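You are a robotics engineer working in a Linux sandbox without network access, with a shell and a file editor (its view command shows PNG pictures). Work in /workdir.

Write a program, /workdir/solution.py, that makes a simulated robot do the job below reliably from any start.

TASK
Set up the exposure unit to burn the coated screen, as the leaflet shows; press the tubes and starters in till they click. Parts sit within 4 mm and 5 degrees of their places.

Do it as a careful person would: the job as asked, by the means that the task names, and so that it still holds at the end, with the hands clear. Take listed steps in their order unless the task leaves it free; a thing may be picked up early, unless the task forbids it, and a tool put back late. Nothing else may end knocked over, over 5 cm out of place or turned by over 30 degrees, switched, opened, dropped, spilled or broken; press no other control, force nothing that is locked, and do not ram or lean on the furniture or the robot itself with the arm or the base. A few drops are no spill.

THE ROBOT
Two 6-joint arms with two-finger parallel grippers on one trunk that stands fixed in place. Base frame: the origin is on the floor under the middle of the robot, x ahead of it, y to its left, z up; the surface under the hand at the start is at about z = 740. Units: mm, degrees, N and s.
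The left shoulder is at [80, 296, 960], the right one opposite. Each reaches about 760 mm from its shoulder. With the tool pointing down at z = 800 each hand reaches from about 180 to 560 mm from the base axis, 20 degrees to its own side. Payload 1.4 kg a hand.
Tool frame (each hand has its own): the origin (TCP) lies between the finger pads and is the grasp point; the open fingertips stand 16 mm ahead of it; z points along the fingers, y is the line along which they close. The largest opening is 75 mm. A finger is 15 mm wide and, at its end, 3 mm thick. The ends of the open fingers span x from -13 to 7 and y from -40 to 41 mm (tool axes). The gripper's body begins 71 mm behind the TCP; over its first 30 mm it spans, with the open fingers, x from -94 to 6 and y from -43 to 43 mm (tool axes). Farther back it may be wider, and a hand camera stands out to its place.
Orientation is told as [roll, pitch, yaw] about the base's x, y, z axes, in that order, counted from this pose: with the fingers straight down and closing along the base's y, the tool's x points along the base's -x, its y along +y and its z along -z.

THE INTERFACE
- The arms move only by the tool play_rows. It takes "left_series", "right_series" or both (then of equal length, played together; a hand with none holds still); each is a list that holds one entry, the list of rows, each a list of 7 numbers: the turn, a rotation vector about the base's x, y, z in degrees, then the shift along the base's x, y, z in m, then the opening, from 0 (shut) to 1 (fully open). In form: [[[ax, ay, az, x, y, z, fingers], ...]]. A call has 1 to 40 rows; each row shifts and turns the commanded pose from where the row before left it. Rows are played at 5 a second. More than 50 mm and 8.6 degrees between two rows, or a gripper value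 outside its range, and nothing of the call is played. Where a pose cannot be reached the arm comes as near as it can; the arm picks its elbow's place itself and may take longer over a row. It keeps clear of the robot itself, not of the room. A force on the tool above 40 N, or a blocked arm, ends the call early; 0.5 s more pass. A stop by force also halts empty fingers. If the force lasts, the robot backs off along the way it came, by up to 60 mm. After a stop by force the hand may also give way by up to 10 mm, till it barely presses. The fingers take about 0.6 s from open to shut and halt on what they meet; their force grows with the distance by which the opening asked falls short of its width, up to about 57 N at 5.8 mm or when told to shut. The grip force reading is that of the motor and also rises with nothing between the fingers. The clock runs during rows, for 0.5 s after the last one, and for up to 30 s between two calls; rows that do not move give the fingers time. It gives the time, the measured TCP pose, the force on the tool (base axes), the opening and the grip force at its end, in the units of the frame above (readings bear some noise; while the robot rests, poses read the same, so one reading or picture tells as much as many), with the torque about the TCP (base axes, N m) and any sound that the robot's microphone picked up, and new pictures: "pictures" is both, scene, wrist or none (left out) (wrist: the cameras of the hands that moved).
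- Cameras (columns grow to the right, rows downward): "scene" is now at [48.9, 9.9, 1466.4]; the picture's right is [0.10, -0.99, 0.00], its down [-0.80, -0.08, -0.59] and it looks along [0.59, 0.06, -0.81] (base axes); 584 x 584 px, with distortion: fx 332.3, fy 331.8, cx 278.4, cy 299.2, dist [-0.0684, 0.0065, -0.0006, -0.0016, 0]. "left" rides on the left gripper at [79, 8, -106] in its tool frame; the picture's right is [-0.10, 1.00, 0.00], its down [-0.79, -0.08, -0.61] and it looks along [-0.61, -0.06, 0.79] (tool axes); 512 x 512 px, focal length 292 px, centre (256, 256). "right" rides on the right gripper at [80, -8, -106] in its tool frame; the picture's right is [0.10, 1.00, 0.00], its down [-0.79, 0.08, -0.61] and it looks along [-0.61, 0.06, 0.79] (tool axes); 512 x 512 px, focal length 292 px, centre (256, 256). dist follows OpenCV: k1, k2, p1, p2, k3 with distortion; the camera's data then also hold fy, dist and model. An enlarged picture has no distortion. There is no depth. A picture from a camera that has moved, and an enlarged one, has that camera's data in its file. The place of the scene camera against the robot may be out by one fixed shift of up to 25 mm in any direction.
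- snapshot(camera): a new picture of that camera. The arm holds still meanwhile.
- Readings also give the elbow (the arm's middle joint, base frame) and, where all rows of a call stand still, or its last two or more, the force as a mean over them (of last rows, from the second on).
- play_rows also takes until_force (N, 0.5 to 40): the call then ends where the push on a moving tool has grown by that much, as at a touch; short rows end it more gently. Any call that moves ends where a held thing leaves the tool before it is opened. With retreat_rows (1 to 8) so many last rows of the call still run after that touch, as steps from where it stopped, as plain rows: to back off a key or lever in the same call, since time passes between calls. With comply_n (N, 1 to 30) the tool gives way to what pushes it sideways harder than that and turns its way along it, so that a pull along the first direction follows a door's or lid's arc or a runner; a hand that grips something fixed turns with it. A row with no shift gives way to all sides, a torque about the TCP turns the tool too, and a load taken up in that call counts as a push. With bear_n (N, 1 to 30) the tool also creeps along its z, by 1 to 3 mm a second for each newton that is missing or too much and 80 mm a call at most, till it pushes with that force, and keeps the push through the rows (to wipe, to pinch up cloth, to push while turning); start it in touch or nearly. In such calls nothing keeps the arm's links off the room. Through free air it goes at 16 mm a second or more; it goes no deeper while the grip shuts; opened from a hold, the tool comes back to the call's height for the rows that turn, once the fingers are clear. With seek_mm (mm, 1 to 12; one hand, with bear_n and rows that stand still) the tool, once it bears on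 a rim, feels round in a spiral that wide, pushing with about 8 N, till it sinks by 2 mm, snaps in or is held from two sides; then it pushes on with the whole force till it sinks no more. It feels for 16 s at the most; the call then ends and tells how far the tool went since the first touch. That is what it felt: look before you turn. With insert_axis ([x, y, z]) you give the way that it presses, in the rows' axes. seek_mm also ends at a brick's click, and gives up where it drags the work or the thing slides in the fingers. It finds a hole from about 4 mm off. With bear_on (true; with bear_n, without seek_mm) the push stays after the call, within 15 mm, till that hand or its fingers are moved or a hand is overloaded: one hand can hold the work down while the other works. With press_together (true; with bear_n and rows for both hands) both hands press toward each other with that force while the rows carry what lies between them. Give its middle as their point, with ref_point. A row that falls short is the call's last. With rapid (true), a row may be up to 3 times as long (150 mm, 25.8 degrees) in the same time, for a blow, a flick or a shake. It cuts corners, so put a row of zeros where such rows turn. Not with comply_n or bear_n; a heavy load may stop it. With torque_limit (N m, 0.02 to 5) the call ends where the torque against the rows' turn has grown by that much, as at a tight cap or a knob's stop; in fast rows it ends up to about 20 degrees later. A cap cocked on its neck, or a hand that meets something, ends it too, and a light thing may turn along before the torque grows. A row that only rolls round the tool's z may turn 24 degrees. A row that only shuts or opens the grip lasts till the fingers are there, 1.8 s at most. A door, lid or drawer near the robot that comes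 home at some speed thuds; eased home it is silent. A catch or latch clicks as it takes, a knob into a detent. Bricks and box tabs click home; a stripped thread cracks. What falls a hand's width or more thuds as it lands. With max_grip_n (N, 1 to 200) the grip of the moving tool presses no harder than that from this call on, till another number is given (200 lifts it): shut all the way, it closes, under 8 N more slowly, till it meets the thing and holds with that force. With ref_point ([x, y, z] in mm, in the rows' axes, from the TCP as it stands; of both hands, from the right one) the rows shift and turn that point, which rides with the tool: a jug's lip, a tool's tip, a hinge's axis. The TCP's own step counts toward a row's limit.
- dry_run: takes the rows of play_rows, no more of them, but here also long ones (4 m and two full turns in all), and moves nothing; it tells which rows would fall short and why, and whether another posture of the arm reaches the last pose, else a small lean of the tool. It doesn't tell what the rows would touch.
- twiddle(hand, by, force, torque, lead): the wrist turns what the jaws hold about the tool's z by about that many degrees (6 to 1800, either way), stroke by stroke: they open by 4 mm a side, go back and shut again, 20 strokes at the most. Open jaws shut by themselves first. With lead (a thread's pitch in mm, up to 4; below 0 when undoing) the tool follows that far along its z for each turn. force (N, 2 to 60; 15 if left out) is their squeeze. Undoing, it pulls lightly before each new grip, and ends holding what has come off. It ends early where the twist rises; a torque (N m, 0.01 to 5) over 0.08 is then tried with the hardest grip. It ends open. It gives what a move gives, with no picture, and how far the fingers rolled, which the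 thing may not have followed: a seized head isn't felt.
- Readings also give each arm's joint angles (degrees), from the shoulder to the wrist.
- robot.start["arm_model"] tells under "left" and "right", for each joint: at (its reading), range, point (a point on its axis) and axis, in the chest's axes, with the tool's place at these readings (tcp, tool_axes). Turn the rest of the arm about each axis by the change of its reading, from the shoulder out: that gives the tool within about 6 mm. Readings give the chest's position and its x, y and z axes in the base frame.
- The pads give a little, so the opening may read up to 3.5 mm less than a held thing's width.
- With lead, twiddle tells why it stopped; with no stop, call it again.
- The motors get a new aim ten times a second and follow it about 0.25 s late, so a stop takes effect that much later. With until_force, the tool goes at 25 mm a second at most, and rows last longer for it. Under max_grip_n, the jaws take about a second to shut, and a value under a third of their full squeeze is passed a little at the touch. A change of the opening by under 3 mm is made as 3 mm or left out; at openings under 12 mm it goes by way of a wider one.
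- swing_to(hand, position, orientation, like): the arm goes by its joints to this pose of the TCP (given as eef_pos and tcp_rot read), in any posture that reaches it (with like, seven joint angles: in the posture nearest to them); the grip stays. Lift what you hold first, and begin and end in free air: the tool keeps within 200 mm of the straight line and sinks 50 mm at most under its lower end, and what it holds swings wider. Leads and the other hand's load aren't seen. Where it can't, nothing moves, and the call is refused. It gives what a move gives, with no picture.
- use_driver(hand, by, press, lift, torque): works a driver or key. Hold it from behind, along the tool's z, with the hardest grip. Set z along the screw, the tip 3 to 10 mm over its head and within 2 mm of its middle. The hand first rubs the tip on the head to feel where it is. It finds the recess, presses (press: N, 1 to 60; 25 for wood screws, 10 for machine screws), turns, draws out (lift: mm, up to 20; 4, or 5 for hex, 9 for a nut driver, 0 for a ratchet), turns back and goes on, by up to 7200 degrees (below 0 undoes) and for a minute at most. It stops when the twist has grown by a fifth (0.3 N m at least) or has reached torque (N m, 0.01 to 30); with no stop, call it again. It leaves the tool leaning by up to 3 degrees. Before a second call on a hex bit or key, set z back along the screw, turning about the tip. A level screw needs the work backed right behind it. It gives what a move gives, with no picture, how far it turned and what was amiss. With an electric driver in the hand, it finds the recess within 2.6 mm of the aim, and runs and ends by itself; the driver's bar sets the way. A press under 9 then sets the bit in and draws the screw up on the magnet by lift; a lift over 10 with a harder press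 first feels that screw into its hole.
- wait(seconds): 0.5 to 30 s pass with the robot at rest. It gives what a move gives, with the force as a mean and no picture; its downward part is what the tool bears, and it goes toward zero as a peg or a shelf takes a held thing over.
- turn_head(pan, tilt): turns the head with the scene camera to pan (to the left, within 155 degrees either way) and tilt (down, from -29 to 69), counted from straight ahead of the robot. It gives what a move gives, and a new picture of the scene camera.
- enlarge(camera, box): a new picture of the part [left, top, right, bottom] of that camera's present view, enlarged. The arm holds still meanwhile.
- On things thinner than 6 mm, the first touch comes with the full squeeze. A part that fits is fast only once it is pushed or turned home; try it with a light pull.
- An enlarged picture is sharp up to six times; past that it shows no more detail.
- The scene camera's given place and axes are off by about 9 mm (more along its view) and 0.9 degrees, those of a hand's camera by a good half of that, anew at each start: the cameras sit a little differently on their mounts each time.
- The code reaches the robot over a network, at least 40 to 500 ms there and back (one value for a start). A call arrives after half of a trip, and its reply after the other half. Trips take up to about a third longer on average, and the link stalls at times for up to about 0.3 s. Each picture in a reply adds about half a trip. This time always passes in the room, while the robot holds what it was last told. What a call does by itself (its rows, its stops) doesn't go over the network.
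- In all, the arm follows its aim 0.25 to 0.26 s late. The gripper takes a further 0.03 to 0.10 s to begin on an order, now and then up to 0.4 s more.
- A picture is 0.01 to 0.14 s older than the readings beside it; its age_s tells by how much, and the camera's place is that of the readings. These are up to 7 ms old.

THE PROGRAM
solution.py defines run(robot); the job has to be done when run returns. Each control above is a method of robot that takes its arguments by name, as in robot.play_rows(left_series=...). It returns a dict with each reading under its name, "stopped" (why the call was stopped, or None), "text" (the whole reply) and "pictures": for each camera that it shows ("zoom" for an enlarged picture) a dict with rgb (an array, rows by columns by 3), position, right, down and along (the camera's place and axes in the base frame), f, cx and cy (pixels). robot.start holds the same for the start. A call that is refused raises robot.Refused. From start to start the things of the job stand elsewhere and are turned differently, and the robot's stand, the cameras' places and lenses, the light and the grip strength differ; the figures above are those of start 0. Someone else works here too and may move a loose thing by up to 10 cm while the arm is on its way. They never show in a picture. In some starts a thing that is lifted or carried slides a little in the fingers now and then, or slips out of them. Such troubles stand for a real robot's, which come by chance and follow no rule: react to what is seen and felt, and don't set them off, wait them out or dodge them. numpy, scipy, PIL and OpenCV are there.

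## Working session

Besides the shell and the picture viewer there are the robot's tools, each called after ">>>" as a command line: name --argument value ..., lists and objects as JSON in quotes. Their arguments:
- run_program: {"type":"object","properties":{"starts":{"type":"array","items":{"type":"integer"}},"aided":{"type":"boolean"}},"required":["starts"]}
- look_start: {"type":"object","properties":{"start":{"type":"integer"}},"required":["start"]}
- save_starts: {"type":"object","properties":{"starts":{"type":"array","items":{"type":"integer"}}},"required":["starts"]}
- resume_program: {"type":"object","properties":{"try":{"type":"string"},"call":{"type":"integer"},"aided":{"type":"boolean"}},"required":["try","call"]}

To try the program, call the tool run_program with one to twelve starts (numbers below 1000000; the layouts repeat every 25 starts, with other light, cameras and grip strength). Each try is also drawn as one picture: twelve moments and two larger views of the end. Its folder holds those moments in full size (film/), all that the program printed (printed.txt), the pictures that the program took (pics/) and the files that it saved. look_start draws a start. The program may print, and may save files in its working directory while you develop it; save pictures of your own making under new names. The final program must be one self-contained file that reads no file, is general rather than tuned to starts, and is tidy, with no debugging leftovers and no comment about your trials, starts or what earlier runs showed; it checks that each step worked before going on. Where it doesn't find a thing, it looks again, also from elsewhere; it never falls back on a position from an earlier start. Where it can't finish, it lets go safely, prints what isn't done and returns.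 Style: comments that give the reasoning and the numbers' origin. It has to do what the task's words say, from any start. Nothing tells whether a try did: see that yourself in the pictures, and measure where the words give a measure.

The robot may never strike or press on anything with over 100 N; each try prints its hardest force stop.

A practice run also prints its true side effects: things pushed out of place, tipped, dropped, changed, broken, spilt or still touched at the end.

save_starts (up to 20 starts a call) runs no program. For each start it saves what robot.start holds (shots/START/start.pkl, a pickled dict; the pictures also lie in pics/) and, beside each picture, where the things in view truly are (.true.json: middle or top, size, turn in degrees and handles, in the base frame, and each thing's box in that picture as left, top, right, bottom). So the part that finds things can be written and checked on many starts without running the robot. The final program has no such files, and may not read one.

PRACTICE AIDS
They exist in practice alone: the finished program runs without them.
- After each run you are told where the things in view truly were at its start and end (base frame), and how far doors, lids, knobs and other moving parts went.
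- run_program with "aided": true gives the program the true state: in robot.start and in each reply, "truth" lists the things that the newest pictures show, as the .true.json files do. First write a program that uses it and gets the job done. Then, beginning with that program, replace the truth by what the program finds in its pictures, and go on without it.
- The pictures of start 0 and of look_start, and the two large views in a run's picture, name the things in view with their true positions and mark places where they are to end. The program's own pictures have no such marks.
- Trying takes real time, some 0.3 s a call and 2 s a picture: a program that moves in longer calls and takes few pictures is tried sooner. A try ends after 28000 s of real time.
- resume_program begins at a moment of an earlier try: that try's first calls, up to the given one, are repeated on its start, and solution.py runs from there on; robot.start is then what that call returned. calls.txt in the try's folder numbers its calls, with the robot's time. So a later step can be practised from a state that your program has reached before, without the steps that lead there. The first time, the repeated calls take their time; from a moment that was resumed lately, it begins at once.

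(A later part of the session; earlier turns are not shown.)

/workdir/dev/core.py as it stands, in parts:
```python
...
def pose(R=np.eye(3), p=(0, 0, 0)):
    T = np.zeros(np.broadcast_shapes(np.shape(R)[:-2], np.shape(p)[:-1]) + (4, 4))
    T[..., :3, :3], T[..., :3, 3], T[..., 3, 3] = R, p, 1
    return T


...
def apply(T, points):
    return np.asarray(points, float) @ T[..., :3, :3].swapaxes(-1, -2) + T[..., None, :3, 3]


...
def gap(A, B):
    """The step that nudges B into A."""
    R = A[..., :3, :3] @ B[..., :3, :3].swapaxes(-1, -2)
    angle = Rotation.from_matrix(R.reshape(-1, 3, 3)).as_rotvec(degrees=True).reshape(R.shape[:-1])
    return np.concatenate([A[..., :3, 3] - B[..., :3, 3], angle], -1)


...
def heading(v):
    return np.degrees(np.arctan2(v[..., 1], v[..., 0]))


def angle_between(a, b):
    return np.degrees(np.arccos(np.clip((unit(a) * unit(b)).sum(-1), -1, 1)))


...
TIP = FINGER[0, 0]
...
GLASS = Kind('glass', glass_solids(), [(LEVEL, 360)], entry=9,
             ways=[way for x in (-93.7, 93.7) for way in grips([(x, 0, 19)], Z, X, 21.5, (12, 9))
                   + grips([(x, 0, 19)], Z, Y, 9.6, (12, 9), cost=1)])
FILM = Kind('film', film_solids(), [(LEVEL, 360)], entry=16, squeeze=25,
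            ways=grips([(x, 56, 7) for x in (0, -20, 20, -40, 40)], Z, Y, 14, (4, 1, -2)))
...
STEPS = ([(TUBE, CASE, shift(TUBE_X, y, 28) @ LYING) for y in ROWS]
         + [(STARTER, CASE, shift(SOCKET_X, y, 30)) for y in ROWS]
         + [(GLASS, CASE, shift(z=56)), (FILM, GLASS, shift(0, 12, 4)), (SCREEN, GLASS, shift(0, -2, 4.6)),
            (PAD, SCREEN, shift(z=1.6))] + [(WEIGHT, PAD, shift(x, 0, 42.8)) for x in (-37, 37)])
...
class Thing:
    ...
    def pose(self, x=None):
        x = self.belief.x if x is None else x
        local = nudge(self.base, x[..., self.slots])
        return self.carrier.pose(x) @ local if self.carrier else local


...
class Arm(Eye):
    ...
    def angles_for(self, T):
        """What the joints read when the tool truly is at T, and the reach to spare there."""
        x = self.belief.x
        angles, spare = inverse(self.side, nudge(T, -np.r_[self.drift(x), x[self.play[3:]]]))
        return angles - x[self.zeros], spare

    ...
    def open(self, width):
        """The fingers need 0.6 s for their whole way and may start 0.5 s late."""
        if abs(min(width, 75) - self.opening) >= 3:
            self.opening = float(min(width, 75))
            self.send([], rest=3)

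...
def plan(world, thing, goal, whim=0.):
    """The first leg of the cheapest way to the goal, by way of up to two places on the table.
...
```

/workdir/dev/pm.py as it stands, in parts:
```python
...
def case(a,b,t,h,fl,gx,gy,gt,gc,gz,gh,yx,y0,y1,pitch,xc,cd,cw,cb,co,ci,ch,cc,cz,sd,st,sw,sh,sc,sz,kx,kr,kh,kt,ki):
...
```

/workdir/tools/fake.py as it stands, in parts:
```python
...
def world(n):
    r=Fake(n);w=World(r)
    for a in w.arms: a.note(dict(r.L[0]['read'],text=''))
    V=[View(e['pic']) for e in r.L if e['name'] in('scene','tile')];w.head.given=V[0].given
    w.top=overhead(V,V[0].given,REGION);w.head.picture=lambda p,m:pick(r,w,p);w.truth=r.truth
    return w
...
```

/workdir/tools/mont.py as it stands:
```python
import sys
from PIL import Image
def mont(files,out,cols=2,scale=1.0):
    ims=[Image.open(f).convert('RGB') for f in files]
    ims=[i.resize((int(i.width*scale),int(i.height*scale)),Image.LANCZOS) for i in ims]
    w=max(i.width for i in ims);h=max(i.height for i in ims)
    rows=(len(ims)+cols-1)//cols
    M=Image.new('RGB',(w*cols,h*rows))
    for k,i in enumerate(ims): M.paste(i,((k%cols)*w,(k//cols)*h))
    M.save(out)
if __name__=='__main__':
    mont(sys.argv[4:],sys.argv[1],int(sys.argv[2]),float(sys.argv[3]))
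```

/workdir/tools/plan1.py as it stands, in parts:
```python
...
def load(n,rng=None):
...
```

```bash
cd /workdir && cat src/70_world.py; python tools/mont.py v/a.png 3 1 runs/038_start36/ov/088.jpg runs/038_start36/ov/089.jpg runs/038_start36/ov/091.jpg runs/038_start36/ov/093.jpg runs/038_start36/ov/094.jpg runs/038_start36/ov/095.jpg
```

```text
# ------------------------------------------------------------------------------------------------
# The world as the robot knows it, and the looks that keep it up to date.
# ------------------------------------------------------------------------------------------------

REGION = (200, 900, -720, 720)  # x and y of the table, as far as the arms reach and a little more
MAYBE = .4  # the least score of a fit in the very place where a thing is expected


def sure(model):
    """The score that chance does not reach. True fits get 0.6 to 0.95, but 0.5 for the case under its glass."""
    return .45 if model.radius > 120 else .55


def near_box(points, reach, low, high):
    """Which of the points (3, n) are within their reach of a box."""
    i = np.flatnonzero(points[2] - reach < high[2])
    for k in range(3):
        i = i[np.abs(points[k, i] - (low[k] + high[k]) / 2) < reach[i] + (high[k] - low[k]) / 2]
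    return i


def clearance(points, room, bodies, limit=20):
    """The least distance, up to the limit, from each set of points (..., k, 3) to the table and the bodies."""
    flat, room = np.ascontiguousarray(points.reshape(-1, 3).T), np.broadcast_to(room, points.shape[:-1]).ravel()
    free = np.minimum(flat[2] - TABLE, room + limit)
    low, high = flat.min(1, initial=1e4) - 70, flat.max(1, initial=-1e4) + 70
    for model, T in bodies:
        corners = apply(T, model.corners)
        if (corners.max(0) > low).all() and (corners.min(0) < high).all():
            near = near_box(flat, free.clip(0), corners.min(0), corners.max(0))
            local, nearest = T[:3, :3].T @ (flat[:, near] - T[:3, 3:]), free[near]
            for (planes, _, _), box in zip(model.solids if len(near) else (), model.boxes):
                i = near_box(local, nearest.clip(0), *box)
                nearest[i] = np.minimum(nearest[i], (planes[:, :3] @ local[:, i] + planes[:, 3:]).max(0))
            free[near] = nearest
    return (free - room).reshape(points.shape[:-1]).min(-1)


class World:
    def __init__(self, robot):
        self.belief = Belief()
        self.head = Head(robot, self.belief)
        self.arms = [Arm(robot, self.belief, name) for name in ('left', 'right')]
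        self.case, self.leaflet = Thing(self.belief, CASE), Thing(self.belief, LEAFLET)
        self.boards = [Thing(self.belief, BOARD), Thing(self.belief, LAMP_BOARD)]
        self.parts = [Thing(self.belief, kind) for kind, count in PARTS.items() for _ in range(count)]
        self.edge, self.random = REGION[0], np.random.default_rng(0)

    def things(self, *without):
        """All that has been found and not been lost since."""
        return [thing for thing in (self.case, self.leaflet, *self.boards, *self.parts) if thing.known() and thing not in without]

    def lost(self):
        return [thing for thing in (self.case, *self.parts) if thing.lost]

    def bodies(self, *without):
        """Models and poses of all that the hands must keep clear of.

        That includes what is too far out to be looked at: a wall may stand from 300 mm beyond the
        middle of the left board, and laundry lies beyond the right one and the parts around it.
        """
        bodies = [(thing.model, thing.pose()) for thing in self.things(*without)] + [(DECK, LEVEL)]
        if not self.boards[0].lost:
            left, right = (board.pose()[1, 3] for board in self.boards)
            right = min([right - 270] + [thing.pose()[1, 3] - 55 for thing in self.things() if not thing.carrier])
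            bodies += [(WALL, shift(y=left + 300)), (LAUNDRY, shift(y=right))]
        return bodies

    def around(self, eye, view, thing):
        """What may hide the thing or lie behind it, in the camera's frame. Boards are wood like the table."""
        to_camera = inv(eye.camera(view))
        bodies = [(other.model, other.pose()) for other in self.things(thing, *self.boards)]
        bodies += [(hand_model(round(arm.width)), arm.pose()) for arm in self.arms]
        return [(model, to_camera @ T) for model, T in bodies]

    def expect(self, eye, view, thing):
        return self.belief.expect(lambda x: inv(eye.correction(x) @ view.given) @ thing.pose(x))

    def learn(self, eye, view, thing, fit):
        """The filter trusts a fit only as far as the model is true (0.15 mm) and edges are sharp (half a pixel)."""
        M, slopes = self.expect(eye, view, thing)
        distance = norm(M[:3, 3])
        error = np.hypot(.15, .5 * distance / view.f)
        noise = spread([error] * 3, [np.degrees(1.5 * error / thing.model.radius)] * 3)
        noise[:3, :3] += np.outer(M[:3, 3], M[:3, 3]) * (error / thing.model.radius) ** 2
        measured = slopes, noise, fit.info, fit.pull + fit.info @ gap(fit.M, M)
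        if self.belief.surprise(*measured) > 20:  # more than the robot's errors explain, so the thing has moved
            if fit.score < sure(thing.model):
                return False
            thing.doubt(thing.freedom())
        self.belief.learn(*measured)
        return True

    def look(self, eye, *things):
        """Measure things in one picture, and tell for each whether it was seen.

        Only the last one may have moved. The others are what it goes into, and it often hides them
        so far that a wide search would slide them along the one edge that is left.
        """
        view = eye.picture(np.vstack([apply(thing.pose(), thing.model.corners) for thing in things]), 15)
        return [self.measure(eye, view, thing, thing is things[-1]) for thing in things]

    def measure(self, eye, view, thing, wide):
        """Fit a thing where it should be and, unless that is plainly right, where it may have got to."""
        M, slopes = self.expect(eye, view, thing)
        cov = 2 * slopes @ self.belief.P @ slopes.T + spread([.7] * 6)
        others = self.around(eye, view, thing)
        fit = locate(view, thing.model, M, cov, others)
        if wide and fit.score < .8:
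            wider = locate(view, thing.model, M, cov + turned(thing.freedom(), eye.camera()[:3, :3].T), others)
            if wider.score > max(fit.score + .03, sure(thing.model)):
                fit = wider
        if fit.score < (sure(thing.model) if np.trace(cov[:2, :2]) > 50 else MAYBE) or fit.count < 25:  # chance needs room
            return False
        return self.learn(eye, view, thing, fit)

    def calibrate_camera(self, arm):
        """Find where the hand's camera sits on the tool, from the fingertips in its picture."""
        view = arm.picture(apply(arm.pose(), block(-25, 7, -45, 45, -28, TIP)), 10)
        M, slopes = self.belief.expect(lambda x: inv(arm.correction(x) @ view.given) @ arm.pose(x))
        model = fingertips(round(arm.width, 1))
        fit = locate(view, model, M, 2 * slopes @ self.belief.P @ slopes.T)
        if fit.score > sure(model):
            self.belief.learn(slopes, spread(.3, .3, .5, .3, .3, .3), fit.info, fit.pull + fit.info @ gap(fit.M, M))

    def overview(self, pan, tilt):
        """An overhead view of the table, from the scene camera's picture and eight enlargements."""
        views = [self.head.face(pan, tilt)]
        xs, ys = np.linspace(*REGION[:2], 3), np.linspace(*REGION[2:], 5)
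        for x, y in itertools.product(range(2), range(4)):
            views.append(self.head.picture(block(*xs[x:x + 2], *ys[y:y + 2], TABLE, TABLE + 1), 15))
        return overhead(views, self.head.camera(), REGION)

    def survey(self, eye, top):
        """Search an overhead view for all that is not yet found or has been lost."""
        for effort in (1, 2):
            self.find(eye, top, CASE, effort)
        if self.case.lost:
            return
        if self.leaflet.lost and eye is self.head and (M := white_leaflet(top, self.uncovered(eye, top))) is not None:
            self.pin(eye, top, self.leaflet, M)
        for kind in PARTS:
            if kind is TUBE and self.boards[0].lost:
                self.find_boards(eye, top)
            for effort in (1, 2, 3):
                self.find(eye, top, kind, effort)

    def laden_case(self):
        """The model of the case together with all that has been put in."""
        things = [self.case] + [part for part in self.parts if isinstance(part.carrier, Thing)]
        return Model([solid for thing in things for solid in placed(thing.model.source, inv(self.case.pose()) @ thing.pose())])

    def find(self, eye, top, kind, effort):
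        """Search for the lost things of one kind; those not found stay lost.

        Effort 1 is for things that lie level, on the table or 9 mm higher on a board; 2 for those that
        lean across a board's edge, small ones by 25 degrees; 3 for what has fallen into or on the case.
        """
        fixed, fallen = kind is CASE, effort == 3
        lost = [thing for thing in self.lost() if thing.kind is kind and (thing.lifted or not fallen)]
        if not lost:
            return
        model = self.laden_case() if fixed and self.case.base is not None else kind.model
        height, depth, lean = ((0, .1, .05) if fixed else (25 if kind.clicks else 70, 20, 20) if fallen
                               else (7, 5, 550 / model.radius))
        tilts = np.r_[[LEVEL], turn(Y, (-lean, lean)), turn(X, (-lean, lean))][:(1, 5 - 2 * kind.round, 5)[effort - 1]]
        rests = shift(z=TABLE + height) @ yawed(kind.rests, np.clip(1100 / model.radius, 4, 20), tilts)
        camera, possible = eye.camera(top), self.on_case if fallen else self.on_table
        candidates = (M for M in scan(top, model, rests, [(BACKDROP, LEVEL)] * fallen) if possible(kind, camera, M))
        candidates = list(itertools.islice(candidates, 3 + 2 * len(lost) + 7 * fallen))
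        if kind in (CASE, GLASS):  # little tells their backs from their fronts
            candidates += [M @ HALF_TURN[1] for M in candidates[:2]]
        cov = effort * spread(5, 5, 10, lean / 3 + 1, lean / 3 + 1, 5)

        def fit_in(view, M):
            fit = locate(view, model, inv(view.given) @ top.given @ M, turned(cov, eye.camera(view)[:3, :3].T),
                         self.around(eye, view, None), 2 if effort == 1 else 8)
            whole = len(view.samples(model, fit.M, (), 5)[0]) + 1
            fit.score *= min(1, 2 * fit.count / whole)  # what is mostly hidden fits too easily
            return fit

        for fit, rest in sorted(((fit_in(top, M), camera @ M) for M in candidates), key=lambda entry: -entry[0].score):
            if not lost or fit.score < MAYBE or not possible(kind, eye.camera(top), fit.M):
                continue
            view = eye.picture(apply(eye.camera(top) @ fit.M, model.corners), 12)
            fit = fit_in(view, fit.M)
            if fit.score > (.72 if effort == 1 else sure(model)):  # a poorer fit may be that of a thing that leans
                thing = lost.pop()
                thing.put(nudge(rest, gap(eye.camera(view) @ fit.M, rest) * LEVEL_STEP),
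                          spread(100, 100, depth, lean / 2, lean / 2, 20))
                self.learn(eye, view, thing, fit)
                if not fixed:  # from afar, a small flaw of the model looks like a large change of distance
                    thing.doubt(spread(3, 3, 5, 2, 2, 1) * (1 + 3 * fallen))

    def on_table(self, kind, camera, M):
        """Whether a thing seen at M would be on the table, not in another's place and not on the leaflet."""
        T = camera @ M
        for other in self.things(self.leaflet, *self.boards):
            local = apply(inv(other.pose()) @ T, kind.core)
            if ((local > other.model.corners.min(0) - 10 * Z) & (local < other.model.corners.max(0))).all(1).any():
                return False
        rays = unit(apply(inv(camera), T[:3, 3] + block(-20, 20, -20, 20, 0, 0)))  # even its rim passes for a tube
        paper = [] if self.leaflet.lost else [(self.leaflet.model, inv(camera) @ self.leaflet.pose())]
        return T[0, 3] > self.edge - 10 and np.isinf(cast(paper, rays)[0]).all()

    def on_case(self, kind, camera, M):
        """Whether a thing seen at M would be at the case, and is not one of its kind that is known to be there."""
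        rays = unit(apply(M, kind.core))
        for other in self.things():
            if other.kind is kind and np.isfinite(cast([(kind.model, inv(camera) @ other.pose())], rays)[0]).mean() > .5:
                return False
        return (np.abs((inv(self.case.pose()) @ camera @ M)[:2, 3]) < np.add((114, 90), kind.model.radius)).all()

    def uncovered(self, eye, top):
        """A map of an overhead view: 0 where known things are, and 1 elsewhere."""
        free = np.ones(top.rgb.shape[:2], np.uint8)
        for thing in self.things():
            pixels = top.pixel(apply(inv(eye.camera(top)) @ thing.pose(), thing.model.corners))
            cv2.fillConvexPoly(free, cv2.convexHull(np.int32(pixels)), 0)
        return free

    def find_boards(self, eye, top):
        """Find the boards, and from them the table's edge, which is 215 mm before their middles."""
        for board, M in zip(self.boards, grained_boards(top, self.uncovered(eye, top))):
            fit = locate(top, board.model, M, spread(6, 6, 3, .3, .3, 1.5), self.around(eye, top, board), 6)
            self.pin(eye, top, board, fit.M)
        self.edge = np.mean([board.pose()[0, 3] for board in self.boards]) - 215

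    def pin(self, eye, top, thing, M):
        """Put a roughly modelled thing on the table by its direction and yaw alone.

        That tells nothing about the camera, but lets the thing move along when the camera is corrected.
        """
        T, ray = eye.camera(top) @ M, unit(M[:3, 3])
        thing.put(shift(*T[:2, 3], TABLE) @ turn(Z, heading(T[:3, 0])), spread(300, 300, .1, .05, .05, 30))
        info = block_diag(np.eye(3) - np.outer(ray, ray), spread(0, 0, 1))
        expected, slopes = self.expect(eye, top, thing)
        self.belief.learn(slopes, spread(3, 3, 3, 1, 1, 1), info, info @ gap(M, expected))
```

View /workdir/v/a.png

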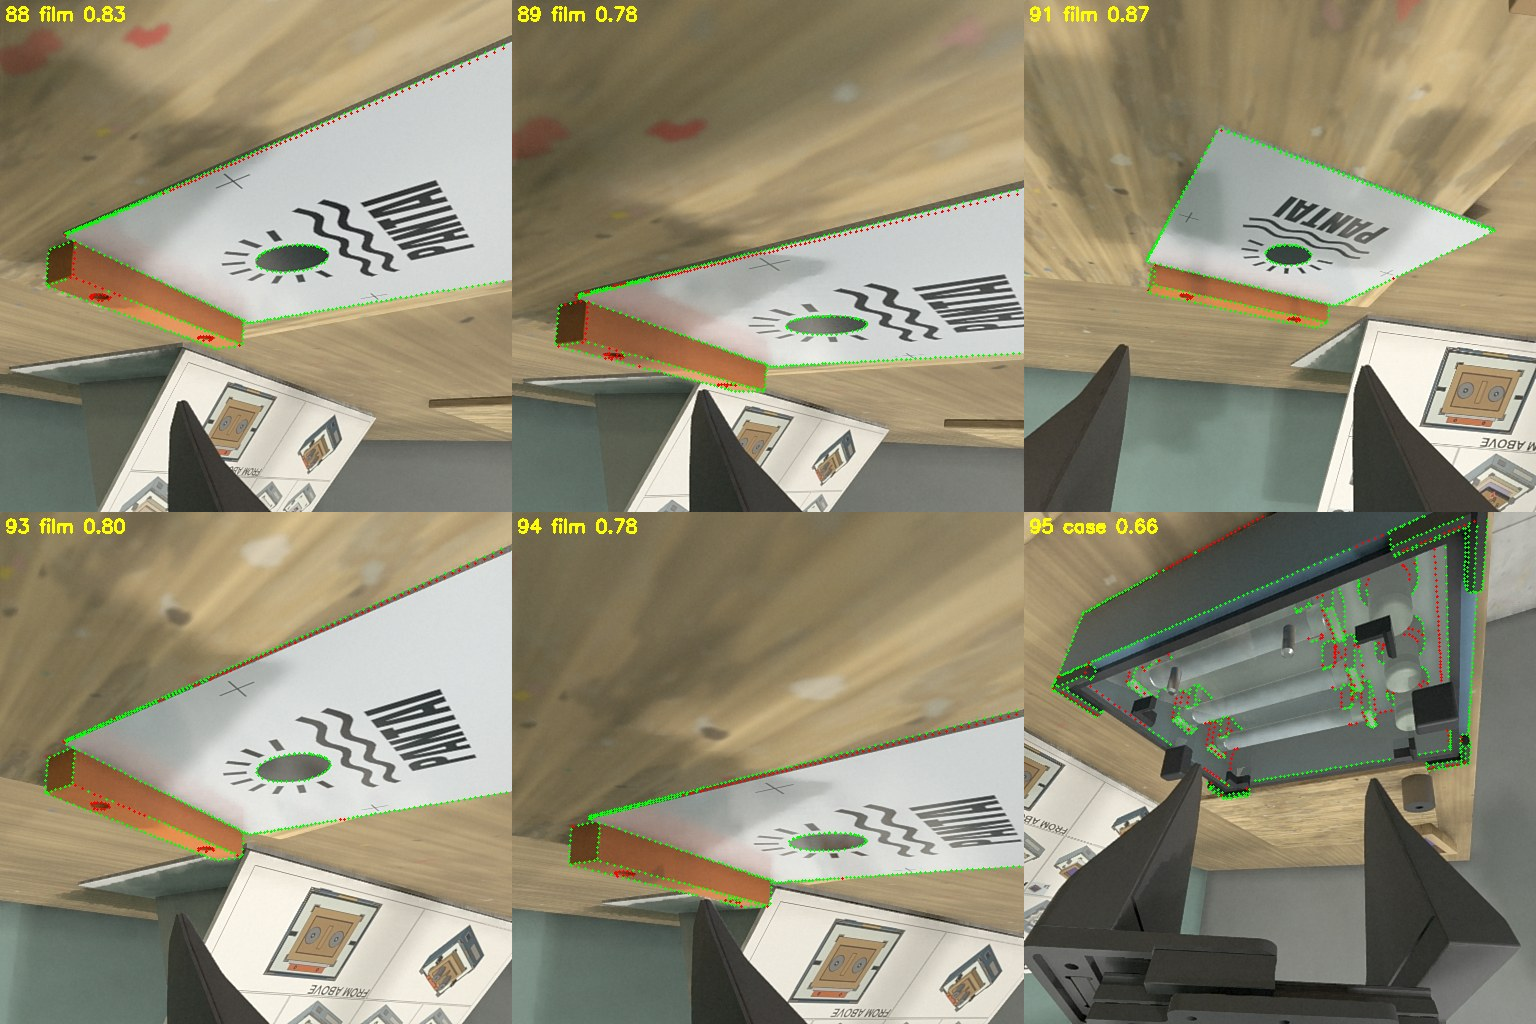

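```bash
cd /workdir && ls runs/038_start36 runs/038_start36/film; grep -n "film" runs/038_start36/printed.txt | head; cat tools/b.sh; cat tools/fake.py
```

```text
runs/038_start36:
calls.txt
ck_101.pkl
ck_129.pkl
ck_160.pkl
ck_189.pkl
ck_2.pkl
ck_264.pkl
ck_379.pkl
ck_476.pkl
ck_503.pkl
ck_559.pkl
film
film.png
fits
log.txt
ov
pics
printed.txt
solution.py

runs/038_start36/film:
00_0s.png
01_26s.png
02_57s.png
03_112s.png
04_182s.png
05_225s.png
06_284s.png
07_360s.png
08_453s.png
09_623s.png
10_770s.png
11_900s.png
2:Trying again: the fingers missed the film
3:Trying again: the fingers missed the film
4:Trying again: there is no film that can be brought to its place
5:Trying again: there is no film that can be brought to its place
6:Trying again: there is no film that can be brought to its place
7:Trying again: there is no film that can be brought to its place
8:Trying again: there is no film that can be brought to its place
9:Trying again: there is no film that can be brought to its place
11:Not put in: film, screen, pad, weight, weight
#!/bin/bash
# compact brief: only legs with something unusual, or all with -a
cd /workdir; A=0; [ "$1" = -a ] && { A=1; shift; }
for r in "$@"; do for d in runs/${r}*; do python tools/brief.py $d | sed 's/ p6([^|]*p\([0-9]*\)([-0-9.]*) |/ ..p\1 |/' | awk -v A=$A 'A||/=====|!!|STOP|\?\]| d \(|S[0-9][0-9]|D[3-9]|THUD|p3[26]|a[0-9.]* .*p.* a[0-9]/' | cut -c1-${W:-260}; done; done
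import sys;sys.path.insert(0,'/workdir/dev')
from dbg import *
import core
NAMES=dict(glass='plate',film='positive')
class Fake:
    def __init__(s,n):
        s.start=pickle.load(open(f'/workdir/shots/{n}/start.pkl','rb'));s.L=pickle.load(open(f'/workdir/runs/008_start{n}/log.pkl','rb'))
        s.truth=pickle.load(open(f'/workdir/runs/008_start{n}/truth.pkl','rb'))+[t for t in json.load(open(f'/workdir/shots/{n}/pics/000_scene.true.json'))['things']]
def world(n):
    r=Fake(n);w=World(r)
    for a in w.arms: a.note(dict(r.L[0]['read'],text=''))
    V=[View(e['pic']) for e in r.L if e['name'] in('scene','tile')];w.head.given=V[0].given
    w.top=overhead(V,V[0].given,REGION);w.head.picture=lambda p,m:pick(r,w,p);w.truth=r.truth
    return w
def pick(r,w,p):
    c=p.mean(0)
    if np.ptp(p,axis=0).max()>290: return w.top
    e=min((e for e in r.L if e['name'].startswith('z_')),key=lambda e:norm(e['truth']['centre']-c))
    return View(e['pic']) if norm(e['truth']['centre']-c)<50 else w.top
```

```bash
cd /workdir && cat dev/hooks.py | head -120; cat tools/plan1.py; python - <<'E'
import json,glob
for n in range(15):
    try:
        t=json.load(open(f'/workdir/shots/{n}/pics/000_scene.true.json'))['things']
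    except Exception as e: print(n,e); continue
    print(n,[(x['name'],x.get('centre') or x.get('top'),x.get('yaw',x.get('turn'))) for x in t if x['name'] in('positive','case','unit')])
print(t[0])
E
```

```text
"""debug hooks: logs to log.txt, overlays to ov/, checkpoints to ck_*.pkl"""
from dbg import *
import core,os,builtins,io,traceback
LOG=open('log.txt','w',buffering=1);os.makedirs('ov',exist_ok=True)
def log(*a): builtins.print(*a,file=LOG)
DUMP=('pad','film','screen','glass');N=[0];last={};CALLS=[0];DATA=[]
class Counted:
    def __init__(s,r): s._r=r;s.start=r.start;s.Refused=r.Refused
    def __getattr__(s,n):
        f=getattr(s._r,n)
        def g(**k):
            CALLS[0]+=1;r=f(**k);last['r']=r
            if r.get('truth'): last['truth']=r['truth']
            return r
        return g
_loc=core.locate
def loc(view,model,M,cov,others=(),starts=3):
    f=_loc(view,model,M,cov,others,starts);last.setdefault('fits',[]).append((view,model,M,f,others));return f
core.locate=loc
def sd(th):
    _,S=th.belief.expect(th.pose);return np.sqrt(np.diag(S@th.belief.P@S.T))
_m=World.measure
def measure(w,eye,view,thing,*a,**k):
    last['fits']=[];before=thing.pose();r=_m(w,eye,view,thing,*a,**k)
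    view,model,M,f,others=max(last['fits'],key=lambda e:e[3].score);last.setdefault('drawn',[]).append((model,f.M,others,thing.kind.name,f.score));last['view']=view
    if thing.kind.name in DUMP and r and eye.name!='scene':
        os.makedirs('fits',exist_ok=True);ok,png=cv2.imencode('.png',view.rgb)
        ident=lambda m:next((k for k,v in SHARED.items() if v is m),None) or ('hand',float(2*m.solids[0][2][:,1].min()+.6))
        pickle.dump(dict(png=png,f=view.f,centre=view.centre,given=view.given,M=f.M,score=f.score,held=isinstance(thing.carrier,Arm),others=[(ident(m),T) for m,T in others]),open(f'fits/{N[0]+1:03d}_{thing.kind.name}.pkl','wb'))
    log(f'  look{N[0]+1}',eye.name,thing.kind.name,r,'sc',[round(float(e[3].score),2) for e in last['fits']],'n',f.count,'innov',turn6(gap(f.M,M),eye.camera()),'moved',gap(thing.pose(),before).round(1))
    return r
World.measure=measure
_look=World.look
def look(w,*a,**k):
    last['drawn']=[];r=_look(w,*a,**k);N[0]+=1;D=last['drawn']
    Image.fromarray(draw(last['view'],[d[:3] for d in D],text=f'{N[0]} '+' '.join('%s %.2f'%(d[3][:4],d[4]) for d in D))).save(f'ov/{N[0]:03d}.jpg',quality=88)
    return r
def turn6(g,T): return np.r_[T[:3,:3]@g[:3],T[:3,:3]@g[3:]].round(1)
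World.look=look
_cal=World.calibrate_camera
def cal(w,arm):
    last['fits']=[];r=_cal(w,arm);log('  fingers',arm.name,round(last['fits'][0][3].score,2),w.belief.x[arm.mount]);return r
World.calibrate_camera=cal
_note=Arm.note
def note(arm,r):
    _note(arm,r)
    if 'r' not in last: return
    snd=[l for l in r['text'].splitlines() if not l.startswith(('t:','left_','right_','chest','head','left joints','right joints','stops so far'))]
    log('   ',arm.name[0],'c%d t%.0f'%(CALLS[0],r['t']),'at',arm.reading[:3,3].round(1),'lag',gap(arm.command,arm.reading)[:3].round(1),(inverse(arm.side,arm.command)[0]-arm.angles).round(1),'sp%.0f'%inverse(arm.side,arm.reading)[1],'F',arm.force.round(0),'w',arm.width,*snd)
Arm.note=note
_push=Arm.push
def push(arm,T,f):
    try: _push(arm,T,f)
    finally: log('       push',f,'miss',gap(T,arm.pose()).round(1))
Arm.push=push
_disp=core.displacement
def disp(*a):
    r=_disp(*a);log('       displacement %.1f'%r,*a[3:]);return r
core.displacement=disp
_find=World.find
def find(w,eye,top,kind,effort):
    L=[t for t in (w.case,w.leaflet,*w.parts) if t.kind is kind and t.lost];last['fits']=[];_find(w,eye,top,kind,effort)
    if L: log('  find',eye.name,kind.name,effort,[None if t.lost else t.pose()[:3,3].round() for t in L],[round(float(e[3].score),2) for e in last['fits']])
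World.find=find
_survey=World.survey
def survey(w,eye,top):
    _survey(w,eye,top);N[0]+=1;cam=inv(eye.camera(top));log('  survey picture',N[0])
    Image.fromarray(draw(top,[(t.model,cam@t.pose(),[]) for t in w.things()])).save(f'ov/{N[0]:03d}.jpg',quality=88)
World.survey=survey
_move=Arm.move
def move(arm,T,*a,**k):
    _move(arm,T,*a,**k);log('       miss',gap(T,arm.pose()).round(1))
Arm.move=move
def traced(cls,name):
    f=getattr(cls,name)
    def g(*a,**k):
        show=lambda v:v.kind.name if isinstance(v,Thing) else v.name if isinstance(v,(Eye,Kind)) else 'Leg(%s %.1f last=%s lean %.0f)'%(v.arm.name,v.cost,v.last,angle_between((v.target@v.hold)[:3,2],-Z)) if isinstance(v,Leg) else '%.1f'%v if isinstance(v,float) else str(v) if isinstance(v,(int,str,bool,np.bool_,type(None))) else '.'
        log('>>',name,*map(show,a[1:]),'c%d'%CALLS[0],time.strftime('%H:%M:%S'))
        try: r=f(*a,**k)
        except Exception as e: log('!!',name,repr(e),'' if isinstance(e,Trouble) else traceback.format_exc());raise
        log('<<',name,show(r));return r
    setattr(cls,name,g)
for n,f in list(vars(Job).items()):
    if callable(f) and n not in('__init__','go','park','watch','attempt','work','search'): traced(Job,n)
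_press=Job.press
def press(job,T):
    r=_press(job,T);th=job.leg.thing;P=th.pose();g=gap(P,T@inv(job.leg.arm.pose())@P);R=job.world.case.pose()[:3,:3].T
    log('       home',th.kind.name,r,np.r_[R@g[:3],R@g[3:]].round(1));return r
Job.press=press
_att=Job.attempt
def attempt(job,action,*a):
    if not job.leg: checkpoint(job)
    return _att(job,action,*a)
Job.attempt=attempt
NAMES=dict(glass='plate',film='positive')
def truth(robot,kind,near):
    r=robot.snapshot(camera='scene');C=[t for t in r.get('truth',[]) if t['name'].endswith(NAMES.get(kind.name,kind.name))]
    return min(C,key=lambda t:norm(np.array(t['centre'])-near)) if C else None
def snap(robot,cam,name,w=None,point=None,size=80):
    if point is None: im=robot.snapshot(camera=cam)['pictures'][cam]['rgb']
    else: im=w.head.picture(np.array([point]),size).rgb
    N[0]+=1;Image.fromarray((255*(im/255.)**.75).astype(np.uint8)).save(f'ov/{N[0]:03d}.jpg',quality=88);log('  pic',N[0],name)
SHARED={k:v for k,v in vars(core).items() if isinstance(v,Kind)};SHARED.update({k+'.model':v.model for k,v in list(SHARED.items())})
def checkpoint(job,base=0):
    class P(pickle.Pickler):
        def persistent_id(s,o): return 'robot' if isinstance(o,Counted) else 'troubles' if o is job.troubles else next((k for k,v in SHARED.items() if v is o),None) if isinstance(o,(Kind,Model)) else None
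    P(open(f'ck_{CALLS[0]}.pkl','wb')).dump(job);log('CHECKPOINT',CALLS[0])
def restore(robot,path):
    class U(pickle.Unpickler):
        def persistent_load(s,k): return robot if k=='robot' else (Trouble,robot.Refused,np.linalg.LinAlgError) if k=='troubles' else SHARED[k]
    CALLS[0]=int(path.split('_')[-1][:-4]);return U(open(path,'rb')).load()

def resume(robot,path):
    robot=Counted(robot);job=restore(robot,path)
    try:
        if not job.seated: job.attempt(job.prepare)
        while len(job.seated)<len(STEPS): job.attempt(job.advance)
    except Trouble as t: print('Giving up',t)
    job.attempt(job.rest);print('seated',len(job.seated))
from fake import *
def load(n,rng=None):
    r=Fake(n);w=World(r);x,P,bases,_=pickle.load(open(f'/workdir/dev/w{n}.pkl','rb'));w.belief.x,w.belief.P=x,P
    for t,b in zip((w.case,w.leaflet,*w.boards,*w.parts),bases): t.base=b;t.lost=b is None
    w.edge=np.mean([b.pose()[0,3] for b in w.boards])-215
    for t in w.parts:   # true centres
        T=t.pose();c=apply(T,[(t.model.corners.min(0)+t.model.corners.max(0))/2])[0]
        C=[u for u in r.truth if u['name'].endswith(NAMES.get(t.kind.name,t.kind.name))];u=min(C,key=lambda u:norm(u['centre']-c))
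        if norm(u['centre']-c)<45: t.put(shift(*(np.array(u['centre'])-c))@T,spread([1]*6))
    u=[u for u in r.truth if u['name'].endswith('case')][0];d=np.array(u['centre'])[:2]-w.case.pose()[:2,3]
    for t in (w.case,w.leaflet,*w.boards): t.put(shift(*d)@t.pose(),spread([1]*6))
    if rng is not None: w.case.put(w.case.pose()@turn(Z,rng.uniform(0,360)),spread([1]*6))
    return w
def sim(w):
    o=[];t0=time.time();done=[];h=hardest_seat(w,w.case.pose());leg=plan_drag(w);o.append('case(%.0f,%.0f,%.0f) %.1f'%(*w.case.pose()[:2,3],heading(w.case.pose()[:3,0]),h))
    if leg: o.append('DRAG%s %.1f'%(gap(leg.target,w.case.pose()).round()[[0,1,5]],leg.cost));w.case.put(leg.target,spread([1]*6))
    for kind,below,local in STEPS:
        sup=next(t for t in w.things() if t.kind is below);s=kind.name[:3]
        for k in range(5):
            legs=[plan(w,t,sup.pose()@local) for t in w.things(*done) if t.kind is kind and (k==0 or t is leg.thing)]
            leg=min((l for l in legs if l),key=lambda l:l.cost,default=None)
            if leg is None:
                t=[t for t in w.things(*done) if t.kind is kind][0];s+=' NONE(%s)'%''.join('ps'[i] for i,P in enumerate((t.pose(),sup.pose()@local)) if not np.isfinite(grip_costs(w.arms,t.kind,P,w.bodies(t))[0]).any());break
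            t=leg.thing;s+=' %s%.0f[%.0f,%.0f]%s'%(leg.arm.name[0],leg.cost,angle_between((t.pose()@leg.hold)[:3,2],-Z),angle_between((leg.target@leg.hold)[:3,2],-Z),'c%.0f'%gap(leg.approach,leg.hold)[5] if leg.opening>leg.width+20 else '')
            s+='{%.0f,%.0f}'%tuple(leg.arm.angles_for(P@leg.hold)[1] for P in (t.pose(),leg.target));t.put(leg.target,spread([1]*6))
            if leg.last: s+='s%.0f'%angle_between((leg.target@leg.hold)[:3,:3]@(-79,0,106),-Z)
            if leg.last: break
        t.put(sup.pose()@local,spread([1]*6));o.append(s);done.append(t)
    return '%.0fs '%(time.time()-t0)+'|'.join(o)
if __name__=='__main__':
  for n in map(int,sys.argv[1:]): print(n,sim(load(n%100,np.random.default_rng(n) if n>=100 else None)),flush=True)
0 []
1 []
2 []
3 []
4 []
5 []
6 []
7 []
8 []
9 []
10 []
11 []
12 []
13 []
14 []
{'name': 'exposure case', 'centre': [532.0, 58.0, 772.0], 'size': [228.0, 182.0, 65.0], 'yaw': -141.0, 'tilt': 0, 'foot_top_z': [740.0, 805.0], 'box': [241, 254, 325, 353]}
```

```bash
cd /workdir && for f in runs/0{2[5-9],3*}_start*/log.txt; do awk -v F=$f '/>> carry Leg/ {leg=$0} /look[0-9]+ (left|right) film/ && leg!="" && prev ~ /w (59|60)/ {cr=1} /^    [lr] c/ {prev=$0} /<< grip|!! grip/ { if(cr) print F, leg, $0; cr=0; leg="" }' $f; done | cut -c1-170
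```

```text
runs/025_start11/log.txt >> carry Leg(right 18.8 last=False lean 50) glass c618 02:46:01 !! grip Trouble('the fingers missed the film') 
runs/025_start11/log.txt >> carry Leg(right 19.4 last=False lean 50) glass c655 02:46:54 << grip True
runs/025_start13/log.txt >> carry Leg(right 7.6 last=True lean 30) glass c371 02:37:03 << grip True
runs/025_start14/log.txt >> carry Leg(right 8.0 last=True lean 30) glass c450 02:39:08 !! grip Trouble('the fingers missed the film') 
runs/025_start14/log.txt >> carry Leg(right 8.8 last=True lean 30) glass c472 02:39:41 !! grip Trouble('the fingers missed the film') 
runs/025_start14/log.txt >> carry Leg(right 10.0 last=True lean 30) glass c492 02:40:08 << grip True
runs/025_start7/log.txt >> carry Leg(right 17.8 last=False lean 40) glass c554 02:42:59 << grip True
runs/027_start13/log.txt >> carry Leg(right 8.5 last=True lean 30) glass c404 03:29:22 << grip True
runs/027_start7/log.txt >> carry Leg(right 17.8 last=False lean 40) glass c494 03:34:11 << grip True
runs/030_start6/log.txt >> carry Leg(right 7.3 last=True lean 30) glass c552 04:58:18 << grip True
runs/035_start38/log.txt >> carry Leg(right 8.3 last=True lean 30) glass c534 06:16:26 << grip True
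runs/036_start10/log.txt >> carry Leg(right 9.6 last=True lean 30) glass c406 06:59:07 << grip True
runs/036_start10/log.txt >> carry Leg(right 5.2 last=True lean 20) glass c440 07:01:02 << grip True
runs/036_start27/log.txt >> carry Leg(right 9.1 last=True lean 20) glass c429 06:58:26 << grip True
runs/036_start9/log.txt >> carry Leg(right 7.6 last=True lean 30) glass c412 06:58:53 << grip True
runs/037_start35/log.txt >> carry Leg(right 10.0 last=True lean 30) glass c390 08:42:58 << grip True
runs/037_start50/log.txt >> carry Leg(right 7.1 last=True lean 30) glass c388 08:41:01 << grip True
runs/038_start34/log.txt >> carry Leg(right 8.2 last=True lean 30) glass c400 09:55:21 << grip True
runs/038_start36/log.txt >> carry Leg(right 19.2 last=False lean 50) glass c503 09:58:17 !! grip Trouble('the fingers missed the film') 
runs/038_start36/log.txt >> carry Leg(right 19.0 last=False lean 50) glass c524 09:58:46 !! grip Trouble('the fingers missed the film') 
runs/038_start39/log.txt >> carry Leg(right 9.3 last=True lean 30) glass c479 09:58:48 << grip True
runs/038_start52/log.txt >> carry Leg(right 8.6 last=True lean 20) glass c410 09:54:31 << grip True
runs/038_start55/log.txt >> carry Leg(right 6.9 last=True lean 30) glass c343 09:52:02 << grip True
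runs/038_start56/log.txt >> carry Leg(right 7.0 last=True lean 30) glass c422 09:55:49 << grip True
runs/038_start57/log.txt >> carry Leg(right 18.0 last=False lean 50) glass c452 09:56:44 << grip True
runs/038_start63/log.txt >> carry Leg(right 8.4 last=True lean 30) glass c364 09:53:46 << grip True
```

```bash
cd /workdir && cat > tools/ck.py <<'E'
import sys;sys.path.insert(0,'/workdir/dev')
from dbg import *
import core,glob,re
SHARED={k:v for k,v in vars(core).items() if isinstance(v,Kind)};SHARED.update({k+'.model':v.model for k,v in list(SHARED.items())})
def ck(path):
    class U(pickle.Unpickler):
        def persistent_load(s,k): return None if k=='robot' else (Trouble,) if k=='troubles' else SHARED[k]
    return U(open(path,'rb')).load()
def cks(run): return sorted(glob.glob(f'/workdir/runs/{run}/ck_*.pkl'),key=lambda p:int(p.split('_')[-1][:-4]))
def at_step(run,n):
    for p in cks(run):
        j=ck(p)
        if len(j.seated)==n and not j.world.case.lost: r=j
        elif len(j.seated)>n: break
    return r
E
cat > /tmp/cr.py <<'E'
import sys;sys.path.insert(0,'/workdir/tools')
from ck import *
for run in sorted(glob.glob('/workdir/runs/03[678]_start*')):
    run=run.split('/')[-1]
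    j=None
    for p in cks(run):
        j=ck(p)
        if len(j.seated)==7: break
    w=j.world;f=[t for t in w.parts if t.kind is FILM][0];g=[t for t in w.parts if t.kind is GLASS][0]
    P=f.pose();leg=plan(w,f,g.pose()@STEPS[7][2])
    bar=apply(P,[(0,56,7)])[0];T=P@leg.approach;tip=leg.hold[:3,3]+TIP*leg.hold[:3,2]
    print(run,int(run.split('start')[1])%25,'film',P[:3,3].round(),'yaw %.0f'%heading(P[:3,0]),'bar',bar[:2].round(),leg.arm.name,'cost %.1f'%leg.cost,'tip',tip.round(1),'twist %.0f'%gap(leg.approach,leg.hold)[5],'lean %.0f'%angle_between(T[:3,2],-Z),'spare %.0f'%leg.arm.angles_for(T)[1],leg.last,flush=True)
E
python /tmp/cr.py; cat src/10_geometry.py | sed -n 70,125p
```

```text
036_start10 10 film [623. -68. 748.] yaw 146 bar [ 592. -115.] right cost 9.8 tip [39.  56.   8.7] twist -50 lean 30 spare 23 True


def angle_between(a, b):
    return np.degrees(np.arccos(np.clip((unit(a) * unit(b)).sum(-1), -1, 1)))


def spread(*sigma):
    """A covariance matrix from standard deviations."""
    return np.diag(np.square(np.hstack(sigma), dtype=float))


def turned(cov, R):
    """The covariance of a step, told in other axes."""
    both = np.kron(np.eye(2), R)
    return both @ cov @ both.T


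# ------------------------------------------------------------------------------------------------
# The arms' kinematics, with the lengths and ranges of the robot's arm model. The six angles are
# the turn of the shoulder, the pitch of upper arm, forearm and wrist, the hand's sideways lean
# and its roll; side is 1 for the left arm and -1 for the right.
# ------------------------------------------------------------------------------------------------

DOWN = turn(Y, 180)  # the tool at roll, pitch and yaw 0
UPPER_ARM, FOREARM, WRIST, HAND = 264., np.array([245., 0, 60]), 74., np.array([-44., 0, -166.3])
# The elbow is straight at -76 degrees. Near there it may flip, and friction reads as a huge force.
LOWEST, HIGHEST = np.array([[-148, -88, -63, -178, -88, -118], [148, 118, 75, -2, 88, 118]])


def shoulder(side):
    return np.array([60., 300 * side, 960])


def forward(side, angles):
    """The pose of the TCP."""
    a = np.moveaxis(np.asarray(angles, float), -1, 0)
    return (shift(*shoulder(side)) @ turn(Z, a[0]) @ shift(x=20) @ turn(Y, a[1]) @ shift(z=UPPER_ARM)
            @ turn(Y, a[2]) @ shift(*FOREARM) @ turn(Y, a[3]) @ shift(z=-WRIST) @ turn(X, a[4])
            @ turn(Z, a[5]) @ shift(*HAND) @ DOWN)


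def inverse(side, T):
    """The angles for a pose of the TCP, elbow up, and how many mm of reach are left to spare."""
    R = T[..., :3, :3] @ DOWN[:3, :3]
    w = T[..., :3, 3] - R @ HAND - shoulder(side)
    yaw = np.arctan2(w[..., 1], w[..., 0])
    c, s = np.cos(yaw)[..., None], np.sin(yaw)[..., None]
    out, across = c * R[..., 0, :] + s * R[..., 1, :], c * R[..., 1, :] - s * R[..., 0, :]
    pitch = np.arctan2(out[..., 2], R[..., 2, 2])
    lean, roll = -np.arcsin(np.clip(across[..., 2], -1, 1)), np.arctan2(across[..., 0], across[..., 1])
    x = np.hypot(w[..., 0], w[..., 1]) - 20 + WRIST * np.sin(pitch)
    z = w[..., 2] + WRIST * np.cos(pitch)
    a, b, d = UPPER_ARM, norm(FOREARM), np.hypot(x, z)
    upper = np.arctan2(x, z) - np.arccos(np.clip((a * a + d * d - b * b) / (2 * a * d), -1, 1))
    elbow = np.arccos(np.clip((d * d - a * a - b * b) / (2 * a * b), -1, 1)) - np.arctan2(FOREARM[0], FOREARM[2])
    return np.degrees(np.stack([yaw, upper, elbow, pitch - upper - elbow, lean, roll], -1)), a + b - dTraceback (most recent call last):
  File "/tmp/cr.py", line 10, in <module>
    P=f.pose();leg=plan(w,f,g.pose()@STEPS[7][2])
                            ~~~~~~^^
  File "/workdir/dev/core.py", line 871, in pose
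    local = nudge(self.base, x[..., self.slots])
  File "/workdir/dev/core.py", line 61, in nudge
    return pose(rot(step[..., 3:]) @ T[..., :3, :3], T[..., :3, 3] + step[..., :3])
                                     ~^^^^^^^^^^^^^
TypeError: 'NoneType' object is not subscriptable
```

```bash
cd /workdir && sed -i 's/^    w=j.world;f=/    if len(j.seated)!=7: continue\n    w=j.world;f=/' /tmp/cr.py && python /tmp/cr.py
```

```text
036_start10 10 film [623. -68. 748.] yaw 146 bar [ 592. -115.] right cost 9.8 tip [39.  56.   8.7] twist -50 lean 30 spare 23 True
036_start26 1 film [ 577. -220.  749.] yaw 173 bar [ 571. -276.] right cost 11.0 tip [39.8 56.   6. ] twist 0 lean 10 spare 64 False
036_start27 2 film [ 563. -166.  748.] yaw -90 bar [ 619. -165.] right cost 9.0 tip [ 0.7 56.   8.9] twist -20 lean 20 spare 38 True
036_start33 8 film [ 497. -159.  750.] yaw -90 bar [ 553. -159.] right cost 3.6 tip [40.7 56.   8.9] twist 0 lean 20 spare 42 True
036_start9 9 film [ 552. -194.  747.] yaw -88 bar [ 608. -192.] right cost 7.8 tip [-1.  56.   8.7] twist 50 lean 30 spare 31 True
037_start28 3 film [ 625. -243.  750.] yaw 27 bar [ 600. -192.] right cost 3.3 tip [-40.7  56.    8.9] twist 0 lean 20 spare 64 True
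037_start35 10 film [623. -69. 747.] yaw 146 bar [ 592. -116.] right cost 10.1 tip [39.  56.   8.7] twist -50 lean 30 spare 22 True
037_start50 0 film [ 555. -152.  747.] yaw -71 bar [ 608. -133.] right cost 7.2 tip [ 1.  56.   8.7] twist -50 lean 30 spare 38 True
037_start51 1 film [ 582. -222.  749.] yaw 173 bar [ 575. -277.] right cost 10.9 tip [39.8 56.   6. ] twist 0 lean 10 spare 65 False
038_start34 9 film [ 547. -198.  746.] yaw -89 bar [ 603. -197.] right cost 8.2 tip [-1.  56.   8.7] twist 50 lean 30 spare 27 True
038_start36 11 film [ 650. -243.  748.] yaw -95 bar [ 706. -249.] right cost 19.2 tip [41.5 56.   8.3] twist -50 lean 50 spare 18 False
038_start37 12 film [ 633. -172.  746.] yaw -160 bar [ 653. -225.] right cost 12.7 tip [41.  56.   8.7] twist 0 lean 30 spare 72 False
038_start39 14 film [ 610. -199.  749.] yaw -100 bar [ 665. -208.] right cost 9.3 tip [41.  56.   8.7] twist -50 lean 30 spare 22 True
038_start52 2 film [ 566. -168.  747.] yaw -90 bar [ 622. -167.] right cost 8.6 tip [ 0.7 56.   8.9] twist -20 lean 20 spare 40 True
038_start53 3 film [ 625. -243.  748.] yaw 26 bar [ 600. -193.] right cost 3.3 tip [-40.7  56.    8.9] twist 0 lean 20 spare 64 True
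038_start54 4 film [ 508. -211.  746.] yaw -93 bar [ 564. -214.] right cost 3.0 tip [ 0.7 56.   8.9] twist 0 lean 20 spare 55 True
038_start55 5 film [ 545. -251.  748.] yaw -90 bar [ 601. -251.] right cost 6.9 tip [ 1.  56.   8.7] twist -20 lean 30 spare 26 True
038_start56 6 film [ 550. -279.  750.] yaw -89 bar [ 606. -278.] right cost 7.0 tip [-1.  56.   8.7] twist 35 lean 30 spare 32 True
038_start57 7 film [ 631. -321.  750.] yaw -107 bar [ 685. -337.] right cost 18.0 tip [41.5 56.   8.3] twist -50 lean 50 spare 52 False
038_start58 8 film [ 498. -160.  750.] yaw -90 bar [ 554. -160.] right cost 3.7 tip [40.7 56.   8.9] twist 0 lean 20 spare 41 True
038_start63 13 film [ 567. -232.  747.] yaw -84 bar [ 623. -226.] right cost 8.4 tip [-41.   56.    8.7] twist 50 lean 30 spare 42 True
```

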